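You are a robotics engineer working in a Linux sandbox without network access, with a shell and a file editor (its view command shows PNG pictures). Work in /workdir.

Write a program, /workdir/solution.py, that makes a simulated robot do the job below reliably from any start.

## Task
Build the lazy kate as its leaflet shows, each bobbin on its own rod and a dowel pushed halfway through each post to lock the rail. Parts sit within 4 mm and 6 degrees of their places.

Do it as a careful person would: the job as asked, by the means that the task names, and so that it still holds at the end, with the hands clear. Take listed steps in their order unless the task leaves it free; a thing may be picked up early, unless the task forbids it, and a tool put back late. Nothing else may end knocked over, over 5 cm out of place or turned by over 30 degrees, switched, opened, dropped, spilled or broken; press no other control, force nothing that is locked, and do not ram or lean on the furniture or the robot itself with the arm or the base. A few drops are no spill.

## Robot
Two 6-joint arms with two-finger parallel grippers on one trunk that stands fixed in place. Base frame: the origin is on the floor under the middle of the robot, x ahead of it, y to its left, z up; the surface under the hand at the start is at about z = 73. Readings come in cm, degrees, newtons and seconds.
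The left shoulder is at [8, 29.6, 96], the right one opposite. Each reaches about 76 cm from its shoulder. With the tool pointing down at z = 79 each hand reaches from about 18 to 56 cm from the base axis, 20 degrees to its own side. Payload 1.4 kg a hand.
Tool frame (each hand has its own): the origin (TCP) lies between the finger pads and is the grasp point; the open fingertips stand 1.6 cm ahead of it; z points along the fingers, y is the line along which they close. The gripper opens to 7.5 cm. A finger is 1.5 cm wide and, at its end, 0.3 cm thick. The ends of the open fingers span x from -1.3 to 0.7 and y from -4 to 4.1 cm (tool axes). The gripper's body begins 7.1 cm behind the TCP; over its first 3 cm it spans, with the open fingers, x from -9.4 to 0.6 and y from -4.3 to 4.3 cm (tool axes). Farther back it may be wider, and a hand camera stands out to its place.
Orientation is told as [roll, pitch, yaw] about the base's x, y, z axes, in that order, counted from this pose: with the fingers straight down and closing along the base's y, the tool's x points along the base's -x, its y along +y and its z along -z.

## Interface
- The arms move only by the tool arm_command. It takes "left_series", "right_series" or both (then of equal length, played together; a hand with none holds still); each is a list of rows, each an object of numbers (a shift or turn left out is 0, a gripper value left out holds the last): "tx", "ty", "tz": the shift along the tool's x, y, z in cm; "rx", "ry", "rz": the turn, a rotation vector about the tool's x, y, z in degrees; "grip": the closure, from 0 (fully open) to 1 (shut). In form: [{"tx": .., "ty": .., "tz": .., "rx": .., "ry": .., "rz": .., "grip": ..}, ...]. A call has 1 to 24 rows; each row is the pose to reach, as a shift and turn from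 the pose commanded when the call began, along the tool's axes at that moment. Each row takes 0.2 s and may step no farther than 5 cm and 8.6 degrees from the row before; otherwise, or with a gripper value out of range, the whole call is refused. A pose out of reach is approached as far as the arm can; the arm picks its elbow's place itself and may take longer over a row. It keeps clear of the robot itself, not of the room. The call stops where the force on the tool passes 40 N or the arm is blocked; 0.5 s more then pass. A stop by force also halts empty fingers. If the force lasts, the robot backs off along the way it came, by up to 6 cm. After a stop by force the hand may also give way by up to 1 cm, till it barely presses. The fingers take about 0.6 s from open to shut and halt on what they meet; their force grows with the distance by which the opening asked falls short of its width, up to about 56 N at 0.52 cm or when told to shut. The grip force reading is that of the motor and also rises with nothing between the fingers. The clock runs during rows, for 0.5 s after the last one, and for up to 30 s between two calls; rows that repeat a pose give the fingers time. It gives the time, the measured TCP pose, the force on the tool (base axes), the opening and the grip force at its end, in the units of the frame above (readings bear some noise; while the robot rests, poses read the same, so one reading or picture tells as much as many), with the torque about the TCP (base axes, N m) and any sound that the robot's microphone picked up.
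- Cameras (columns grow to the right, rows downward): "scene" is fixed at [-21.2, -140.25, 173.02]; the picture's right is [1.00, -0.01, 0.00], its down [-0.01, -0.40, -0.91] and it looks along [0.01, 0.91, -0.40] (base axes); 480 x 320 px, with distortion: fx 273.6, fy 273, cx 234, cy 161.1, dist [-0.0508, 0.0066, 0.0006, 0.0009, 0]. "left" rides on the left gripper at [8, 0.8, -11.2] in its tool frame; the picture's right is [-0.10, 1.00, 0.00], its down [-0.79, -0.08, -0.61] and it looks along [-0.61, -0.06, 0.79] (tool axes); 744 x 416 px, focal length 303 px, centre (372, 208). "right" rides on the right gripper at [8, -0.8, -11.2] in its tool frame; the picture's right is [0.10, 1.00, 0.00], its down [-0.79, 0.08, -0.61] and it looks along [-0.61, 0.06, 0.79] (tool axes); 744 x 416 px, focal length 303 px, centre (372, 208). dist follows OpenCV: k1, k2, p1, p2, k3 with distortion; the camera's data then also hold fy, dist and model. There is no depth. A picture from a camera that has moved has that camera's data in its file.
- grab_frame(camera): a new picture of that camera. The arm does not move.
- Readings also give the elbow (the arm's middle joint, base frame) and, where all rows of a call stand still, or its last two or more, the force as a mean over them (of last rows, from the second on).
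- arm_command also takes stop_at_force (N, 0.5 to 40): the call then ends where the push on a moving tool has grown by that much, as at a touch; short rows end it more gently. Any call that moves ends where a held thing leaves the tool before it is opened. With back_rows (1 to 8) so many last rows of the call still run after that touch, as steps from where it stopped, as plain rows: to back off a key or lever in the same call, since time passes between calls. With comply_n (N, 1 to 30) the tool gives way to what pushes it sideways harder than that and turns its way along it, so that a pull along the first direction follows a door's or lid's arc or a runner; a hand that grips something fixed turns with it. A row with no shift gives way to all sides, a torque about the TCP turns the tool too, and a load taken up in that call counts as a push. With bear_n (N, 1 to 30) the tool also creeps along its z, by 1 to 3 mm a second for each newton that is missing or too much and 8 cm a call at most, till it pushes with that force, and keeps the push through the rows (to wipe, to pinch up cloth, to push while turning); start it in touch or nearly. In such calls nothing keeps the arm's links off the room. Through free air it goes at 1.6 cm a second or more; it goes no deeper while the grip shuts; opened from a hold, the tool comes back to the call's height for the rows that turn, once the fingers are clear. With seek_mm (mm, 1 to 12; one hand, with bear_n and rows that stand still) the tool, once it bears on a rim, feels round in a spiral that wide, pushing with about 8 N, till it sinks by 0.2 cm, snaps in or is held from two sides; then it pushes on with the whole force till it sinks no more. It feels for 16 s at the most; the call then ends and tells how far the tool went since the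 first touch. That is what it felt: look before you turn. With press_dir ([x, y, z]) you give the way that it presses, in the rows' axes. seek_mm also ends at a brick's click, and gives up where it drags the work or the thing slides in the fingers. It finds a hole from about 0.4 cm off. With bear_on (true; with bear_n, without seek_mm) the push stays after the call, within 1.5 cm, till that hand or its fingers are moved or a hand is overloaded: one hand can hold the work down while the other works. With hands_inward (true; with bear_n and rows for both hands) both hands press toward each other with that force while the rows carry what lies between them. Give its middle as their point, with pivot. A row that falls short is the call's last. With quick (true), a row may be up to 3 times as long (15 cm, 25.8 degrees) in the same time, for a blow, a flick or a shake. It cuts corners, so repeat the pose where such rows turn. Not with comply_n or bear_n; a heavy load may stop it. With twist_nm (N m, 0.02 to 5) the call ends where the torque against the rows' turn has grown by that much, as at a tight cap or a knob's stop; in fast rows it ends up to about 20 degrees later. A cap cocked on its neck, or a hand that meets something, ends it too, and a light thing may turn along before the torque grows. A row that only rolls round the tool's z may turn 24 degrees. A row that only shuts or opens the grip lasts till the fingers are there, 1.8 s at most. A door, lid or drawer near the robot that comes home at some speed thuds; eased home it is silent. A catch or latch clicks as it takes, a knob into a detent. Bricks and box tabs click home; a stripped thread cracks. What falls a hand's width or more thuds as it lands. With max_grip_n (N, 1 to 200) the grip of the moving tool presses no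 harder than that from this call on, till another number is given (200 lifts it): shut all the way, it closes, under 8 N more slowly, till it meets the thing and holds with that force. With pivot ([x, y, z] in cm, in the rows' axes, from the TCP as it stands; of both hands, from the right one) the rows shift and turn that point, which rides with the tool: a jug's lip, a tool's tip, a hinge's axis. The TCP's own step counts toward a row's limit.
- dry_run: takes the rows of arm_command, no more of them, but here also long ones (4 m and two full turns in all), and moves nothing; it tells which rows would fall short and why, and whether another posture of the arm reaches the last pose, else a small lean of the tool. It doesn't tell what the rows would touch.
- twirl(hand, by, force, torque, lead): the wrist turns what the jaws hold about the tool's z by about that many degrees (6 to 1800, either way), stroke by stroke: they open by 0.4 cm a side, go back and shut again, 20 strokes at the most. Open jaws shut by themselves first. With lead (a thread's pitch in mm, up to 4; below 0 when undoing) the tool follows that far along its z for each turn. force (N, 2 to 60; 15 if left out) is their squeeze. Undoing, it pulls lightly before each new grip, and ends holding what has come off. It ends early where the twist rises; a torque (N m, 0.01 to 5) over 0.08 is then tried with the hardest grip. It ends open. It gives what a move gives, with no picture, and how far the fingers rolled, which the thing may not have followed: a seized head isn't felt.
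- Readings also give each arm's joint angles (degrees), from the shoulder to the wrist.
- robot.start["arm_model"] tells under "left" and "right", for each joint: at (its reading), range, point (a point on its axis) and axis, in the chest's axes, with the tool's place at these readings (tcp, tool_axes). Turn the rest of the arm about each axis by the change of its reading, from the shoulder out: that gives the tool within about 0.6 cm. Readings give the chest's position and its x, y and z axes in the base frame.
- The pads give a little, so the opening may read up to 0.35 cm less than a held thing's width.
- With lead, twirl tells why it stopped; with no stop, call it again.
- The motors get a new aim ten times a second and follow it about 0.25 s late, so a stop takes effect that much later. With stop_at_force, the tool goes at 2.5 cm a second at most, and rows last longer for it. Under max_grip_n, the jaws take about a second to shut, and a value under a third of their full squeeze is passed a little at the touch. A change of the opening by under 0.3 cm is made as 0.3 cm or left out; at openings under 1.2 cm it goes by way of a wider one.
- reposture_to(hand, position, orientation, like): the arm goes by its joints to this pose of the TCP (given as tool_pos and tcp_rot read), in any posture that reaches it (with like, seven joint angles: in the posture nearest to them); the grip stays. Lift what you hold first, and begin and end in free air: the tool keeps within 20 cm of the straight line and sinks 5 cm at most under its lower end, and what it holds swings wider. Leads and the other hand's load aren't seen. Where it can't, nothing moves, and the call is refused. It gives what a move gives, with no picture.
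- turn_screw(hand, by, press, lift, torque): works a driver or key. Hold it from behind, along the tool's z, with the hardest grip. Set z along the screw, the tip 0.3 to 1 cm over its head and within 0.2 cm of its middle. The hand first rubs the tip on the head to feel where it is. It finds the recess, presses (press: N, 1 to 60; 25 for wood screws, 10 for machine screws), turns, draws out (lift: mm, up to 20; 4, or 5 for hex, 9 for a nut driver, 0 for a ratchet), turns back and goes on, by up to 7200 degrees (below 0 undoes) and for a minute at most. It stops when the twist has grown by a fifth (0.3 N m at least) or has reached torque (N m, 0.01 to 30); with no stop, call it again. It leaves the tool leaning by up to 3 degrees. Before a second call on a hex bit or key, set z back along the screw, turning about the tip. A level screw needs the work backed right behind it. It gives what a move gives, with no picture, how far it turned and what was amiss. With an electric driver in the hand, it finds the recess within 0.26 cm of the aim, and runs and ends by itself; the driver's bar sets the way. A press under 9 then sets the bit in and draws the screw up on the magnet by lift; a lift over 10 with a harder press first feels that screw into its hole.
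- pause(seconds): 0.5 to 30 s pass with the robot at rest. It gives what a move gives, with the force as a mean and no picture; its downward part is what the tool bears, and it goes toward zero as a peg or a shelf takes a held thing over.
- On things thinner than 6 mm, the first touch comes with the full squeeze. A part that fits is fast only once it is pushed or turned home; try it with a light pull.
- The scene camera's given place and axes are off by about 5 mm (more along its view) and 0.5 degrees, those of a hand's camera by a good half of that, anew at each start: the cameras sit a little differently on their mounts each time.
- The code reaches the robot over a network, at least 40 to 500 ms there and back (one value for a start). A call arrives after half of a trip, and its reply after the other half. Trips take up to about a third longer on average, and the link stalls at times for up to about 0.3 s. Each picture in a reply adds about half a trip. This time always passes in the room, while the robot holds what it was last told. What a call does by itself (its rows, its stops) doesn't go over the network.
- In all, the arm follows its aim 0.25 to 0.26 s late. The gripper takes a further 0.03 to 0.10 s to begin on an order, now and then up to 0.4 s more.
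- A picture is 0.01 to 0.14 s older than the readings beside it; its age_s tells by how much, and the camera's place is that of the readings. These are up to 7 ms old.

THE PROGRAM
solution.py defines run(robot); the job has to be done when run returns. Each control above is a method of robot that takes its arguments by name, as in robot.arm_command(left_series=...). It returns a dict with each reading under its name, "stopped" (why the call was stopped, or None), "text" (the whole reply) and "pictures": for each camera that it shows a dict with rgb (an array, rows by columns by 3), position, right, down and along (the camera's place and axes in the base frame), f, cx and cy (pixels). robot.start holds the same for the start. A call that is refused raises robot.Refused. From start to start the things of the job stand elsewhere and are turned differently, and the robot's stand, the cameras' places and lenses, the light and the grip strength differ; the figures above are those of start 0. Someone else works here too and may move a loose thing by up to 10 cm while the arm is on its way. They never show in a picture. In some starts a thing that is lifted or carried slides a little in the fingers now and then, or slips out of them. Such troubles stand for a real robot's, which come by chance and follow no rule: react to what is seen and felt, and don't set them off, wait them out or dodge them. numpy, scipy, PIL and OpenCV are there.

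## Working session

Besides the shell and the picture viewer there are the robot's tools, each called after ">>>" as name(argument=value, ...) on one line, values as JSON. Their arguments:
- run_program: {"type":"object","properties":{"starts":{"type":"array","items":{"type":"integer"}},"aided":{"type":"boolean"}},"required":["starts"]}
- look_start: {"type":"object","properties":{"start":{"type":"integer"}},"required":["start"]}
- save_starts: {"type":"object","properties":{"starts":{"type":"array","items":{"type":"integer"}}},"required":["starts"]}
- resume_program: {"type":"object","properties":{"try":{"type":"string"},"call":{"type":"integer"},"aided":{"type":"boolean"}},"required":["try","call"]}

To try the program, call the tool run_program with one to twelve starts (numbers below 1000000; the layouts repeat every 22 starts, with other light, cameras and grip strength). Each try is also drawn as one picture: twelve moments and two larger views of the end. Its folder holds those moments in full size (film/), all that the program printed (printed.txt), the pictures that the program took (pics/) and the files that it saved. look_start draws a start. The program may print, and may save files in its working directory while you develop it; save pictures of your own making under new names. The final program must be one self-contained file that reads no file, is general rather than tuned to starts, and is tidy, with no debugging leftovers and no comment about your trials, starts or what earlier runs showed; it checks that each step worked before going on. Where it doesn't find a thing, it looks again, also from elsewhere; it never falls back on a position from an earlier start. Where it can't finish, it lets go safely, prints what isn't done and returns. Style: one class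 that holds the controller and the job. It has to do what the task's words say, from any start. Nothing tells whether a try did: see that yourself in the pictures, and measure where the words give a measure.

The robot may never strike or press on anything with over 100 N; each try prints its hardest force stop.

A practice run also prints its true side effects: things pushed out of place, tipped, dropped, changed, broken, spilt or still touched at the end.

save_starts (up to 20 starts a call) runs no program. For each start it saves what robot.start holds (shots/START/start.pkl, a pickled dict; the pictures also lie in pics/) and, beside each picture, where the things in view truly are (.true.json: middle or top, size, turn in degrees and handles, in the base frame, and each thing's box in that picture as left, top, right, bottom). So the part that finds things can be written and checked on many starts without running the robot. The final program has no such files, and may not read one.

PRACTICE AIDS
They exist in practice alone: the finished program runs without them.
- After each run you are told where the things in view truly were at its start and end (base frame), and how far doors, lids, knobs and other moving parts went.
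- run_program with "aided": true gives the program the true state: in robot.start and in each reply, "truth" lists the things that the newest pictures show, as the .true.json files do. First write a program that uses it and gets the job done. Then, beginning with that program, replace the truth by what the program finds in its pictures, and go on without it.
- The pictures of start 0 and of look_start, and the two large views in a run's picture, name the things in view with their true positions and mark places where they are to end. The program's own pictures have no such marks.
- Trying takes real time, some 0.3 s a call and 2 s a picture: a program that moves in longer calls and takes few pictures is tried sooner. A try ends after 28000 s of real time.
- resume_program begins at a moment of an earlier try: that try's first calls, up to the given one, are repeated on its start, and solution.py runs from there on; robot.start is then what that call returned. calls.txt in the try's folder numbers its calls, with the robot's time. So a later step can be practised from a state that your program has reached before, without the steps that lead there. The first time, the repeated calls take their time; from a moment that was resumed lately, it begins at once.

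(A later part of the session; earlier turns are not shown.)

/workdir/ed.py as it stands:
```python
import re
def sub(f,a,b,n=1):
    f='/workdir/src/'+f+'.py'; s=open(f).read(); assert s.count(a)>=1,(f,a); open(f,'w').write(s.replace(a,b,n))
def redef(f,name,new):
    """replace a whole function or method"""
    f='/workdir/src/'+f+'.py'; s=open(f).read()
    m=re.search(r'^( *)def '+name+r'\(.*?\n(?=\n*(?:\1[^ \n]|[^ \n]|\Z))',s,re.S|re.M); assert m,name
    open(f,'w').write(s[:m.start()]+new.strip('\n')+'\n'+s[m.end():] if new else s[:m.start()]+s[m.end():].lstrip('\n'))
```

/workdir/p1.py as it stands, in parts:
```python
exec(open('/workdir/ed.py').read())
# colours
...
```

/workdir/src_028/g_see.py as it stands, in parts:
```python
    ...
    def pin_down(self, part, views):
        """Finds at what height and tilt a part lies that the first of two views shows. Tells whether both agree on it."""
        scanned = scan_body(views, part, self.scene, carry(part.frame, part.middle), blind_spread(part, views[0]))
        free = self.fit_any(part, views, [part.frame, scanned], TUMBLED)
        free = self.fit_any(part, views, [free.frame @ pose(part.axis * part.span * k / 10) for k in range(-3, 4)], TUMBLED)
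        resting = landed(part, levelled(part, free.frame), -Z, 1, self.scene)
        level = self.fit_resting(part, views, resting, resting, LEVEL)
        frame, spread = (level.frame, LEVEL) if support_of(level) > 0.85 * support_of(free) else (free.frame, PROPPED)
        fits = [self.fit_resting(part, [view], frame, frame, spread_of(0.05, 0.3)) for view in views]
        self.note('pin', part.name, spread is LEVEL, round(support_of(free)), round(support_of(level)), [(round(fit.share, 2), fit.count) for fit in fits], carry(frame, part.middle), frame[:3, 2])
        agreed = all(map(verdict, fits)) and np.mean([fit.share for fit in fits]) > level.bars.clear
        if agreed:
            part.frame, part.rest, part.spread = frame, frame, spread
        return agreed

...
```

```bash
cd /workdir; cat src/i_job.py; cat dbg.py; cat res.py
```

```text
    # ------------------------------------------------------------ joining

    def watch(self, arm, part, tools):
        """Puts the other hand's camera where it sees the joint from the side while this arm goes through some poses."""
        joints, way, mouths = joints_for(arm, np.array(tools)), part.seat[:3, 2], meeting_points(part, part.depth)
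        rises = (0.1, 1, 3) if part.hosts[0] is self.base or part.through else (0.3, 2, -2, -4, -6)
        place = self.vantage(self.other(arm), [mouth + way * rise for mouth in mouths for rise in rises], (22, 26, 31, 36),
                             crossing(way, mouths.mean(0) - (tools[0] @ arm.camera)[:3, 3]),
                             [part] + without(part.hosts, [self.base]), arm_balls(arm, joints, arm.gap + 1).reshape(-1, 4),
                             arm_balls(arm, joints, arm.gap + 1, load_balls(arm)).reshape(-1, 4))
        if place:
            self.travel(place.arm, place.tool)

    def sight_hosts(self, part, views, steady=False):
        """Corrects the poses of a part's hosts. steady tells that nothing has touched them since they were surveyed."""
        off = misfit(part)
        touching = off.height < part.depth + 0.3 and off.aside < 3
        for host in part.hosts:
            if host is self.base:
                self.sight(host, views)
                continue
            if steady:
                fit = self.fit_resting(host, views, host.frame, host.frame, host.doubt + wobble(host.middle, 0.01, 0.05 * host.lean))
                self.note('steady', host.name, round(fit.share, 2), fit.count, twist_between(host.frame, fit.frame, carry(host.frame, host.length * Z)))
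                if verdict(fit):
                    host.frame = fit.frame
                if verdict(fit) is not False:
                    continue
            if touching or host.lean > 1 or self.sight(host, views) is False:
                self.sight(host, views, wobble(host.middle, 0.05, (2.5, 2.5, 0.5)))

    def survey(self, part):
        """Views a part's hosts from more and more sides, until it is sure where their mouths are."""
        for arm in self.arms:
            if arm.part:
                self.park(arm)
        for host in part.hosts:
            host.doubt = host.spread
        points = [carry(host.frame, share * host.length * Z) for host in part.hosts for share in (0.45, 0.75, 1)]
        views = [self.look(arm) for arm in self.arms]
        while True:
            self.audit(part.hosts, views)
            self.sight_hosts(part, views)
            doubt = mouth_doubt(part)
            self.note('SURVEY', len(views), doubt, self.truth(part.hosts[0]))
            if np.linalg.norm(doubt) < 0.035 or len(views) > 5:
                return
            view = self.view_of(points, (20, 25, 31), crossing(part.seat[:3, 2], doubt), part.hosts)
            if view is None or any(np.linalg.norm((view.frame - other.frame)[:3, 3]) < 3 for other in views):
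                return
            views.append(view)

    def observe(self, arm, jolt=1.0, steady=False):
        """Updates the held part and its hosts by both cameras."""
        views = [self.look(arm), self.look(self.other(arm))]
        self.check_hold(arm, views, jolt)
        self.sight_hosts(arm.part, views, steady)
        self.note('OFF', vars(misfit(arm.part)), self.truth(arm.part), '| host', self.truth(arm.part.hosts[0]), 'doubt', mouth_doubt(arm.part))

    def enter(self, arm, part, aim, stir):
        """Lines the held part up with its hosts and starts it in, circling by stir.

        A host that may stay leaning after a miss has to be surveyed anew, so there is only one attempt.
        """
        way, in_base = -part.seat[:3, 2], part.hosts[0] is self.base
        for attempt in range(3 if part.hosts[0].lean < 1 else 1):
            self.observe(arm, 1.0, not attempt)
            self.approach(arm, aim(part.depth + 1.8), way, stop_at_force=15)
            self.observe(arm, 0.5, not attempt)
            for _ in range(5):
                self.approach(arm, aim(part.depth + 0.55), way, stop_at_force=15)
                self.observe(arm, 0.2, not attempt)
                error = cross(aim(part.depth + 0.55)[:3, 3] - arm.tool[:3, 3], way)
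                self.note('ERR', error)
                if np.linalg.norm(error) < 0.12:
                    break
            self.approach(arm, aim(part.depth), way, 1.0, max(stir, 0.2 * (attempt > 0)), stop_at_force=12)
            self.observe(arm)
            if in_base and not is_entered(part):
                self.bear(arm, way, 9, seek_mm=4)
                self.observe(arm)
            if is_caught(part):
                return
            self.slide(arm, aim(part.depth + part.hover), 0.4, stop_at_force=20)
        raise RuntimeError(f'the {part.name} does not go in')

    def push_home(self, arm, part, aim, drop):
        """Slides the held part on to where it is let go. If it does not get deep enough to stand, it is drawn out again."""
        way = -part.seat[:3, 2]
        for attempt in range(5):
            if attempt % 2 and not drop:
                self.bear(arm, way, 7 + 5 * attempt)
            else:
                self.slide(arm, aim(drop or -0.15), 0.6 if part.depth > 5 else 0.3, 0.2 * (attempt > 1), stop_at_force=12)
            self.observe(arm)
            if not is_caught(part):
                break
            enough = part.depth - 1 if attempt == 4 else drop + 1 if drop else 0.17 + 0.12 * attempt
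            if misfit(part).height < enough or host_lean(part) > 4.5:
                return
        self.slide(arm, aim(part.depth + part.hover), 0.4, stop_at_force=20)
        raise RuntimeError(f'the {part.name} hangs on its way in')

    def push_through(self, arm, part, plan):
        """Slides the held part on through its host. It is straightened first and kept circling, so that it does not jam."""
        seat = aim_for(part, 0)
        for attempt in range(5):
            for height, stir in ((misfit(part).height, 0.0), (plan.drop, 0.12 + 0.03 * attempt)):
                self.slide(arm, seat @ pose(height * Z) @ plan.twin @ inverse(arm.hold), 0.3, stir, stop_at_force=12)
                self.observe(arm)
                if host_lean(part) < 1.5:
                    seat = aim_for(part, 0)
            if abs(misfit(part).height - plan.drop) < (0.5 if plan.drop else 0.11 + 0.02 * attempt) and host_lean(part) < 2:
                return

    def sight_seated(self, part, views):
        """Looks for a part all along its way in, but first where it was let go and on its seat. Gives the best fit."""
        last, way = part.frame, part.seat[:3, 2]
        along = np.outer(np.r_[way, 0, 0, 0], np.r_[way, 0, 0, 0])
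        spread = wobble(part.seat[:3, :3] @ part.middle, 0.1, 1.5) + spread_of(0.12, 1) + 0.2 * along
        fits = []
        for frame in (last, aim_for(part, 0)):
            part.frame = frame
            start = scan_body(views, part, self.scene, carry(frame, part.middle), spread_of(0.25, 2) + 0.8 * along)
            fits.append(self.fit_resting(part, views, frame if start is None else start, frame, spread))
        best = max(fits, key=support_of)
        part.frame = best.frame
        frames = [shifted(best.frame, way * (height - misfit(part).height))
                  for height in np.arange(-2.4 * part.through, part.depth, 0.6)]
        other = self.fit_any(part, views, frames, spread)
        self.note('seated', part.name, [(round(fit.share, 2), fit.count, round(float(way @ (fit.frame - part.seat)[:3, 3]), 2)) for fit in fits + [other]])
        if support_of(other) > 1.15 * support_of(best) + 3:
            best = other
        part.found = bool(verdict(best))
        part.frame = part.rest = best.frame if part.found else last
        part.spread, part.doubt = spread, best.spread
        return best

    def confirm(self, part):
        """Finds out where a part that was let go has come to rest, from more sides if need be. Tells whether it is home.

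        A part that has no stop is always measured from the side as well.
        """
        views, way, shun = [self.look(arm) for arm in self.arms], part.seat[:3, 2], []
        while True:
            sure = is_clear(self.sight_seated(part, views)) and way @ part.doubt[:3, :3] @ way < 0.15 ** 2
            measure = part.through and abs(misfit(part).height) < 0.6
            if sure and (shun or not measure) or len(shun) > 3:
                break
            shun += [unit(part.seat[:3, 3] - view.frame[:3, 3]) for view in views]
            merit = broadside(way) if sure else novelty(shun)
            view = self.view_of(extremes(part), (18, 22, 27, 33), merit, [part])
            if view is None:
                break
            views = views * part.found + [view]
        self.sight_hosts(part, views)
        self.note('CONFIRM', part.name, part.found, vars(misfit(part)), self.truth(part), 'axial %.2f' % np.sqrt(way @ part.doubt[:3, :3] @ way))
        return part.found and is_home(part)

    def recheck(self, part):
        """Takes a part that was seated for unseated unless it is seen to be home still."""
        part.seated = False
        if self.confirm(part):
            settle(part)

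    def audit(self, parts, views):
        """Makes sure that the seated ones among some parts have not been knocked from their places."""
        for part in parts:
            if part.seated and is_absent(self.fit_resting(part, views, part.frame, part.rest, part.spread)):
                self.note('AUDIT', part.name)
                self.recheck(part)
                if not part.seated:
                    raise RuntimeError(f'the {part.name} has come out again')

    def join(self, part, plan, stir):
        """Puts the held part on its seat, or as near as this grip allows, and lets go. Tells whether it is home."""
        arm = plan.arm

        def aim(height):
            return aim_for(part, height) @ plan.twin @ inverse(arm.hold)

        top = misfit(part).height if is_caught(part) else part.depth + part.hover
        tools = [aim(height) for height in np.linspace(top, plan.drop, 4)]
        self.make_way(arm, tools, arm.gap + 1)
        if not is_entered(part):
            self.travel(arm, tools[0])
        elif not is_caught(part):
            self.slide(arm, tools[0], 0.4, stop_at_force=20)
        self.watch(arm, part, tools + [tools[-1] @ pose((0, 0, -5))])
        if not is_entered(part):
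            self.enter(arm, part, aim, stir)
        if part.through:
            self.push_through(arm, part, plan)
        else:
            self.push_home(arm, part, aim, plan.drop)
        self.let_go(arm)
        part.loose = False
        if plan.drop and not part.through:
            part.frame = aim_for(part, 0) @ plan.twin
        return self.confirm(part)

    # ------------------------------------------------------------ the job

    def install(self, part):
        """Makes one attempt to bring a part home, from wherever it is now. After many in vain, it is gripped anew."""
        for arm in self.arms:
            if arm.part and (arm.part is not part or part.attempts % 6 == 0):
                self.put_away(arm)
        self.search()
        if not is_entered(part) and part.hosts[0] is not self.base:
            self.survey(part)
        home = is_home(part) and all(arm.part is not part for arm in self.arms)
        if not home and not self.join(part, self.fetch(part), 0.2 * (part.through or part.attempts > 2)):
            raise RuntimeError(f'the {part.name} does not sit right')
        settle(part)
        self.audit(without(self.parts, [part]), [arm.view for arm in self.arms])

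    def assemble(self):
        """Fits the parts in the leaflet's order, and goes back to any that has come out again."""
        while self.unseated:
            part = self.unseated[0]
            part.attempts += 1
            self.note('STEP' if part.attempts == 1 else 'AGAIN', part.name, self.save(part) if part.attempts == 1 else '')
            try:
                self.install(part)
            except RuntimeError as error:
                self.note('TROUBLE', error)
                if part.attempts > 15:
                    raise

    def leave(self):
        """Sets down what is still held and takes both hands away."""
        for attempt in range(4):
            for arm in sorted(self.arms, key=lambda arm: (not arm.part, -arm.tool[2, 3])):
                try:
                    if arm.part:
                        self.put_away(arm, attempt < 2)
                    self.park(arm)
                except RuntimeError as error:
                    print(f'The {arm.side} hand is not clear yet: {error}.')

    def build(self):
        """Follows the leaflet step by step, and then checks the parts that a hand may have brushed since."""
        try:
            if self.unknown:
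                self.find_kit()
            self.assemble()
            self.note('STEP', 'inspection', self.save(None))
            for part in self.parts[-5:-1]:
                self.recheck(part)
                self.assemble()
            print('The lazy kate is built.')
        except RuntimeError as error:
            print(f'Stopped because {error}. Not fitted:', ', '.join(part.name for part in self.unseated))
        finally:
            self.leave()


import pickle, time, traceback, os, zlib
np.set_printoptions(precision=2, suppress=True, linewidth=250, legacy='1.25')
class Rec:
    def __init__(s, robot): s.r=robot; s.start=robot.start; s.Refused=robot.Refused; s.n=0; s.truth=robot.start.get('truth'); s.pics=0; s.states=[]; s.t=0
    def __getattr__(s, name):
        f=getattr(s.r,name)
        def g(**kw):
            rep=f(**kw); s.n+=1; s.t=rep.get('time',s.t)
            if name=='grab_frame': s.pics+=1
            if rep.get('truth'): s.truth=rep['truth']
            return rep
        return g
OUT=open('notes.txt','w')
def _fmt(a):
    if isinstance(a,dict): return ' '.join(f'{k}={v:.2f}' for k,v in a.items())
    return a
def _note(self,*a): print(f'[{self.robot.n}]',*map(_fmt,a),file=OUT,flush=True)
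def _trace(self,arm,rows,options,r):
    s=arm.side
    extra=[l for l in r['text'].split('\n') if l.strip() and not any(l.startswith(k) for k in ('time','left_','right_','chest','truth','  ','left joints','right joints'))]
    self.note(f"t={r['time']} {s} n={len(rows)} {({a:b for a,b in options.items() if a!='press_dir'} or '')} tool={arm.tool[:3,3]} F={r[s+'_wrist_force']} gap={arm.gap}",*(['STOP',r['stopped']] if r['stopped'] else []), ' | '.join(extra)[:400])
def _truth(self,part):
    T=self.robot.truth
    if not T: return ''
    T=T['things'] if isinstance(T,dict) else T
    c=inverse(self.left.foot)[:3,3]; K=np.array([41.5 if c[0]<44 else 46.5,round((c[1]-3)/5)*5+3,73.9])
    key={'base':'kate base','rod':'steel','post':'post','rail':'top rail','peg':'tension peg'}.get(part.name,part.name.split()[0]+(' plying' if 'bobbin' in part.name else ''))
    m=carry(part.frame,part.middle); L=[(np.array(t['centre'])-K,t['tilt']) for t in T if key in t['name'] and not (part.name=='rail' and 0)]
    if not L: return 'est %s'%m
    p,tl=min(L,key=lambda e:np.linalg.norm(e[0]-m)); return f'est {m} true {p} tilt {tl}'
def _save(self,part):
    r=self.robot; self.robot=None; name=f'ck_{r.n}.pkl'
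    pickle.dump(dict(vars(self)),open(name,'wb')); self.robot=r; return f'{name} t={r.t} cpu={time.process_time():.0f}'
_look=LazyKate.look
def _look2(self,arm):
    v=_look(self,arm); r=self.robot
    if hasattr(r,'states'): r.states.append(dict(n=r.n,pic=r.pics,side=arm.side,frame=v.frame,hidden=zlib.compress(np.packbits(v.hidden).tobytes()),parts=[(p.frame,p.found) for p in self.parts],base=self.base.frame,tool=arm.tool,gap=arm.gap,truth=r.truth))
    return v
LazyKate.note=_note; LazyKate.trace=_trace; LazyKate.truth=_truth; LazyKate.save=_save; LazyKate.look=_look2
def restore(robot,path):
    k=LazyKate.__new__(LazyKate); vars(k).update(pickle.load(open(path,'rb'))); k.robot=robot
    k.table.solids=TABLE; k.board.solids=BOARD; k.base.solids=BASE; k.leaflet.solids=LEAFLET
    k.base.doubt=IN_FENCE; k.base.lean=0.0
    for a in k.arms: a.barred=getattr(a,'barred',[])
    fresh=[p for s in list_steps(k.base) for p in s]
    for p,f in zip(k.parts,fresh): vars(p).update(KINDS[p.name]); p.seat=f.seat; [setattr(p,a,b) for a,b in vars(f).items() if not hasattr(p,a)]
    return k
def main(robot): LazyKate(robot).build()
def run(robot):
    rec=Rec(robot); t0=time.time(); c0=time.process_time()
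    try: main(rec)
    except Exception: traceback.print_exc(file=OUT); print(traceback.format_exc()[-900:])
    pickle.dump(rec.states,open('states.pkl','wb'))
    print('calls',rec.n,'real',round(time.time()-t0),'cpu',round(time.process_time()-c0))
# res.py RUN CALL : builds solution.py that resumes from that checkpoint
import sys,glob,subprocess
d=glob.glob(f'/workdir/runs/{sys.argv[1]}*')[0]
open('/tmp/xr.py','w').write(f'''
def main(robot):
    k=restore(robot,'{d}/ck_{sys.argv[2]}.pkl'); robot.n={sys.argv[2]}
    for p in k.parts:
        if p.seated: settle(p)
    {sys.argv[3] if len(sys.argv)>3 else 'k.build()'}
''')
subprocess.run(['python','/workdir/mk.py','/tmp/xr.py'])
```

```bash
cd /workdir; python - <<'E'
exec(open('/workdir/ed.py').read())
sub('g_see',"""        agreed = all(map(verdict, fits)) and np.mean([fit.share for fit in fits]) > level.bars.clear
""","""        shares = [fit.share for fit in fits]
        agreed = all(map(verdict, fits)) and min(shares) > level.bars.found and np.mean(shares) > level.bars.clear
""")
E
grep -nE '^.{121,}$' src/*.py | grep -vE 'self\.(note|trace)\(' | sed 's/^src\///'
```

```text
b_model.py:88:TABLE = [block('table', (18.5, 0, -2.4), (79, 126, 3), edges=False), block('room', (0, 75, 30), (120, 20, 80), edges=False)]
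c_vision.py:306:    """Fits a body's pose to its edges in some views, beginning at a frame. spread, about its middle, holds it to a guess."""
c_vision.py:325:    """Tries many twists about a point, drawn from a spread. Gives the body's pose after the best, if it is clearly better."""
d_arm.py:171:    squares = (balls[..., :3] ** 2).sum(-1)[..., None] + (others[:, :3] ** 2).sum(-1) - 2 * balls[..., :3] @ others[:, :3].T
d_arm.py:243:        for corners in (np.vstack([FINGER_BACK[:4], FINGER_PAD]), np.vstack([FINGER_BACK[3:], FINGER_PAD[-1:], FINGER_ROOT])):
d_arm.py:269:    views = [SimpleNamespace(**{**vars(view), 'frame': nominal, 'hidden': np.zeros_like(view.hidden)}) for view in views]
e_parts.py:6:    ring = np.column_stack([np.cos(angles), np.sin(angles)]) if solid.kind == 'cylinder' else [(1, 1), (1, -1), (-1, -1), (-1, 1)]
e_parts.py:17:            for y, z, bonus in spots for ahead, firmness in depths for tilt, liking in tilts for heading, width in sides]
e_parts.py:50:                twins=np.array(twins), round=turns > 2, ups=ups, all_ups=[*ups, *odd_ups], depth=depth, force=force, lift=lift, hover=hover,
e_parts.py:59:                + grips_at([(0, 5, -3)], [(0, 0), (0.6, -0.5)], [(tilt, 0) for tilt in (90, 105, 120, 135)], [(0, 4.8)]))
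e_parts.py:65:                   + grips_at([(0, 5, -1), (0, 8, 0), (0, 11, 0)], [(0.8, 0), (1.4, -1)], FALLEN, [(0, 2.8), (90, 2.4)]),
e_parts.py:73:    'rail': traits(RAIL, grips_at([(y, 0.6, -abs(y) / 4) for y in (-7, -3.5, 0, 3.5, 7)], [(1.0, 0), (1.3, -0.5), (1.55, -1.5)],
e_parts.py:79:    'guide': traits(GUIDE, grips_at([(0, 3.5, 0), (0, 4.5, -0.4), (0, 5.5, -0.8)], [(0, 0), (1.2, -1.5)], [(15, 0)] + UPRIGHT + FALLEN,
e_parts.py:80:                                    [(0, 1.8), (90, 1.4)]), [X, Y], 1.5, turns=2, hover=3.5, rolls=(0, -33, 33), odd_ups=[Z]),
e_parts.py:81:    'peg': traits(PEG, grips_at([(0, 3.7, 0)], [(0.3, 0), (0.9, -1)], [(0, 0), (15, 0)] + UPRIGHT + FALLEN + [(150, -3)], [(0, 2.2)]),
e_parts.py:114:    posts = [make_part('post', pose((*stand, 0.2)), row(y, 0.6), [base]) for stand, y in zip(POST_STANDS, (-POST_Y, POST_Y))]
e_parts.py:247:    return lambda rays: -sum(3 * np.exp(-(np.linalg.norm(rays - ray, axis=1) / 0.3) ** 2) for ray in shun) - 2 * rays[:, 2]
e_parts.py:256:    """A merit of lines of sight that tell how far off a thing is that lies along a way, beside the last of some others."""
e_parts.py:269:    return carry(part.frame, part.middle + np.array([(0, 0, 0), (0, 1, 1), (0, -1, 1), (0, 1, -1), (0, -1, -1)]) * reach)
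e_parts.py:276:    return in_sight(view, pixels, 6) & (depth > 0) & (distance < 52) & (cast(scene, eye, unit(points - eye))[0] > distance - 1)
e_parts.py:284:    return [pose((0, 0, -(corners @ up).min()), turn((0, 0, yaw)) @ axes) @ pose(-part.middle) for yaw in range(0, span, step)]
e_parts.py:304:    twists[:2, :3], twists[2:, 3:] = (2.5 * ray, 0.08 * part.span * way), (15 * unit(cross(ray, way)), 12 * (not part.round) * way)
e_parts.py:343:    hulls = [np.clip(project(view, carry(frame, corners_of(as_seen(solid, frame, eye))))[0] / 2, -150, 500) for solid in solids]
e_parts.py:347:        cv2.fillConvexPoly(mask, cv2.convexHull(((hull - low) * 8).astype(np.int32)), float(solid.colour == part.colour),
e_parts.py:349:    window = cv2.warpAffine(gains, np.column_stack([np.eye(2), reach - low]), tuple((high - low + 1 + 2 * reach).tolist()))
e_parts.py:379:                rated = [(*match_silhouette(view, part, laid(resting, centre, level), gains, 6 + int(size / 2)), resting)
f_ctrl.py:12:        self.base = SimpleNamespace(name='base', solids=BASE, colour='pine', middle=1.2 * Z, frame=np.eye(4), rest=np.eye(4),
f_ctrl.py:78:        count = max(int(np.ceil(max(np.linalg.norm(twist[:3]), np.linalg.norm(twist[3:]) / 2.5) / step)), 22 if stir else 1)
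f_ctrl.py:88:            shifts += [way * 0.2, *(np.linspace(0.4, beyond - 0.15, 30)[:, None] * way + stirring(30, stir, way)), way * beyond]
f_ctrl.py:102:        """For each posture, the clearance of an arm, and of a load, from the things and from postures that proved barred."""
f_ctrl.py:112:        near = [shifted(tool @ pose((0, 0, -back)), rise * Z) for tool in tools for back in (0, 4, 9) for rise in (0, 4, 8, 14)]
f_ctrl.py:121:        """Postures on a free way to a goal, or None. Passing near things or low between the loose parts counts as a risk."""
f_ctrl.py:162:            postures += [start + (end - start) * share for share in np.interp(marks, rows, np.linspace(0, 1, len(rows)))]
g_see.py:42:        axes = np.array([tool_axes(tilt, heading) for tilt in (-10, 5, 20, 35, 50, 65) for heading in range(-120, 121, 15)])
g_see.py:67:            beside = np.linalg.norm(blockers[:, :3] - point, axis=1) ** 2 + along * (along - 2 * rays @ (blockers[:, :3] - point).T)
g_see.py:72:                 - np.linalg.norm(eyes - target, axis=1) / 8 - np.linalg.norm((joints - arm.joints) * JOINT_LEVERS, axis=1) / 60)
g_see.py:137:        return max((self.fit_resting(part, views, start, start, spread) for start in starts if start is not None), key=support_of)
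g_see.py:181:            return fit_body(views, part, self.scene, frame, frame, slopes @ arm.spread @ slopes.T + spread_of(0.06, 0.3))
g_see.py:185:            buried = max(twist[2], as_taken[2] - 0.1) < -0.25 and clearance(place_balls(fit.frame, shape_balls(part.solids)), [self.base]) < 0.5
g_see.py:186:            if not verdict(fit) or clearance(pads, [body('', part.solids, fit.frame)]) > 0 or buried or min(twist[2], as_taken[2]) > 1:
g_see.py:188:            oddness = min(np.linalg.norm(move[3:]) / 6 + np.linalg.norm(move[:3] - down * max(move[:3] @ down, 0)) * 4 for move in (twist, as_taken))
g_see.py:189:            return evidence(fit) - oddness - min(strain(tool, fit.frame, other) for other in (last, pinched(tool, fit.frame, arm.grip)))
g_see.py:192:        for spreads, sinkings in ((((0.6, 6), (1.0, 20), (2.0, 12), (0.6, 40)), np.arange(0.4, 3.3, 0.4)), (((0.5, 5),), (-0.3, 0.3))):
g_see.py:193:            starts = [scan_body(views, part, self.scene, tool[:3, 3], to_kit @ hold_spread(*spread) @ to_kit.T) for spread in spreads]
g_see.py:210:        start = scan_body([view], body(part.name, part.solids, guess), without(self.scene, [part]), carry(guess, part.middle), spread)
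g_see.py:214:        """Fits a part that may lean any way. One view hardly tells its distance, so it is put where it first meets a thing."""
g_see.py:232:        for guess, tilted in [(guess, False) for guess in [part.rest] + guesses[:7]] + [(guess, True) for guess in guesses[:3]]:
g_see.py:250:        """Finds at what height and tilt a part lies that the first of two views shows. Tells whether both agree on it."""
g_see.py:253:        free = self.fit_any(part, views, [free.frame @ pose(part.axis * part.span * k / 10) for k in range(-3, 4)], TUMBLED)
g_see.py:266:        """Views a part from nearer by and from other sides, until there is no doubt about it or it proves not to be there."""
h_grasp.py:7:        stations = [tools, tools @ pose((0, 0, -2.5)), tools @ pose((0, 0, -5))] + [pose(shift) @ tools for shift in path]
h_grasp.py:48:        return np.array([self.rate_grips(arm, part, grips, aim_for(part, drop), [way * (top - drop) * share for share in (0.3, 1)],
h_grasp.py:77:        stops = np.array([shifted(frame, (x, y, 0)) for x in (-15, -9, 0, 10, 16) for y in range(-36, 37, 6) for frame in level])
h_grasp.py:92:            onward = 0.0 if aimless else max((self.rate_grips(arm, part, anew, rest, [3 * Z], TAKING_PLAY).max(1) + seat).max()
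h_grasp.py:97:                total = start.max(1)[:, None] + self.rate_grips(arm, part, grips, shifted(stop, 0.2 * Z), [3 * Z], LEAVING_PLAY)
h_grasp.py:102:                    plans.append(SimpleNamespace(score=total.max() + onward - abs(roll) / 10, arm=arm, width=grips.widths[kind],
h_grasp.py:109:                or self.plan_direct(part, 0.45) or self.plan_detour(part, 0.45) or self.plan_detour(part, 0.6, aimless=True))
h_grasp.py:188:        """Frees a hand. A part that does not sit in its host is set down: on a free spot if choosy, else right below."""
h_grasp.py:201:        """Tracks the held part. If it lies in the fingers in no way that can be made out, it is put away to be taken anew."""
i_job.py:7:        place = self.vantage(self.other(arm), [mouth + way * rise for mouth in mouths for rise in rises], (22, 26, 31, 36),
i_job.py:9:                             [part] + without(part.hosts, [self.base]), arm_balls(arm, joints, arm.gap + 1).reshape(-1, 4),
i_job.py:23:                fit = self.fit_resting(host, views, host.frame, host.frame, host.doubt + wobble(host.middle, 0.01, 0.05 * host.lean))
i_job.py:88:        """Slides the held part on to where it is let go. If it does not get deep enough to stand, it is drawn out again."""
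i_job.py:94:                self.slide(arm, aim(drop or -0.15), 0.6 if part.depth > 5 else 0.3, 0.2 * (attempt > 1), stop_at_force=12)
i_job.py:105:        """Slides the held part on through its host. It is straightened first and kept circling, so that it does not jam."""
i_job.py:113:            if abs(misfit(part).height - plan.drop) < (0.5 if plan.drop else 0.11 + 0.02 * attempt) and host_lean(part) < 2:
i_job.py:140:        """Finds out where a part that was let go has come to rest, from more sides if need be. Tells whether it is home.
```

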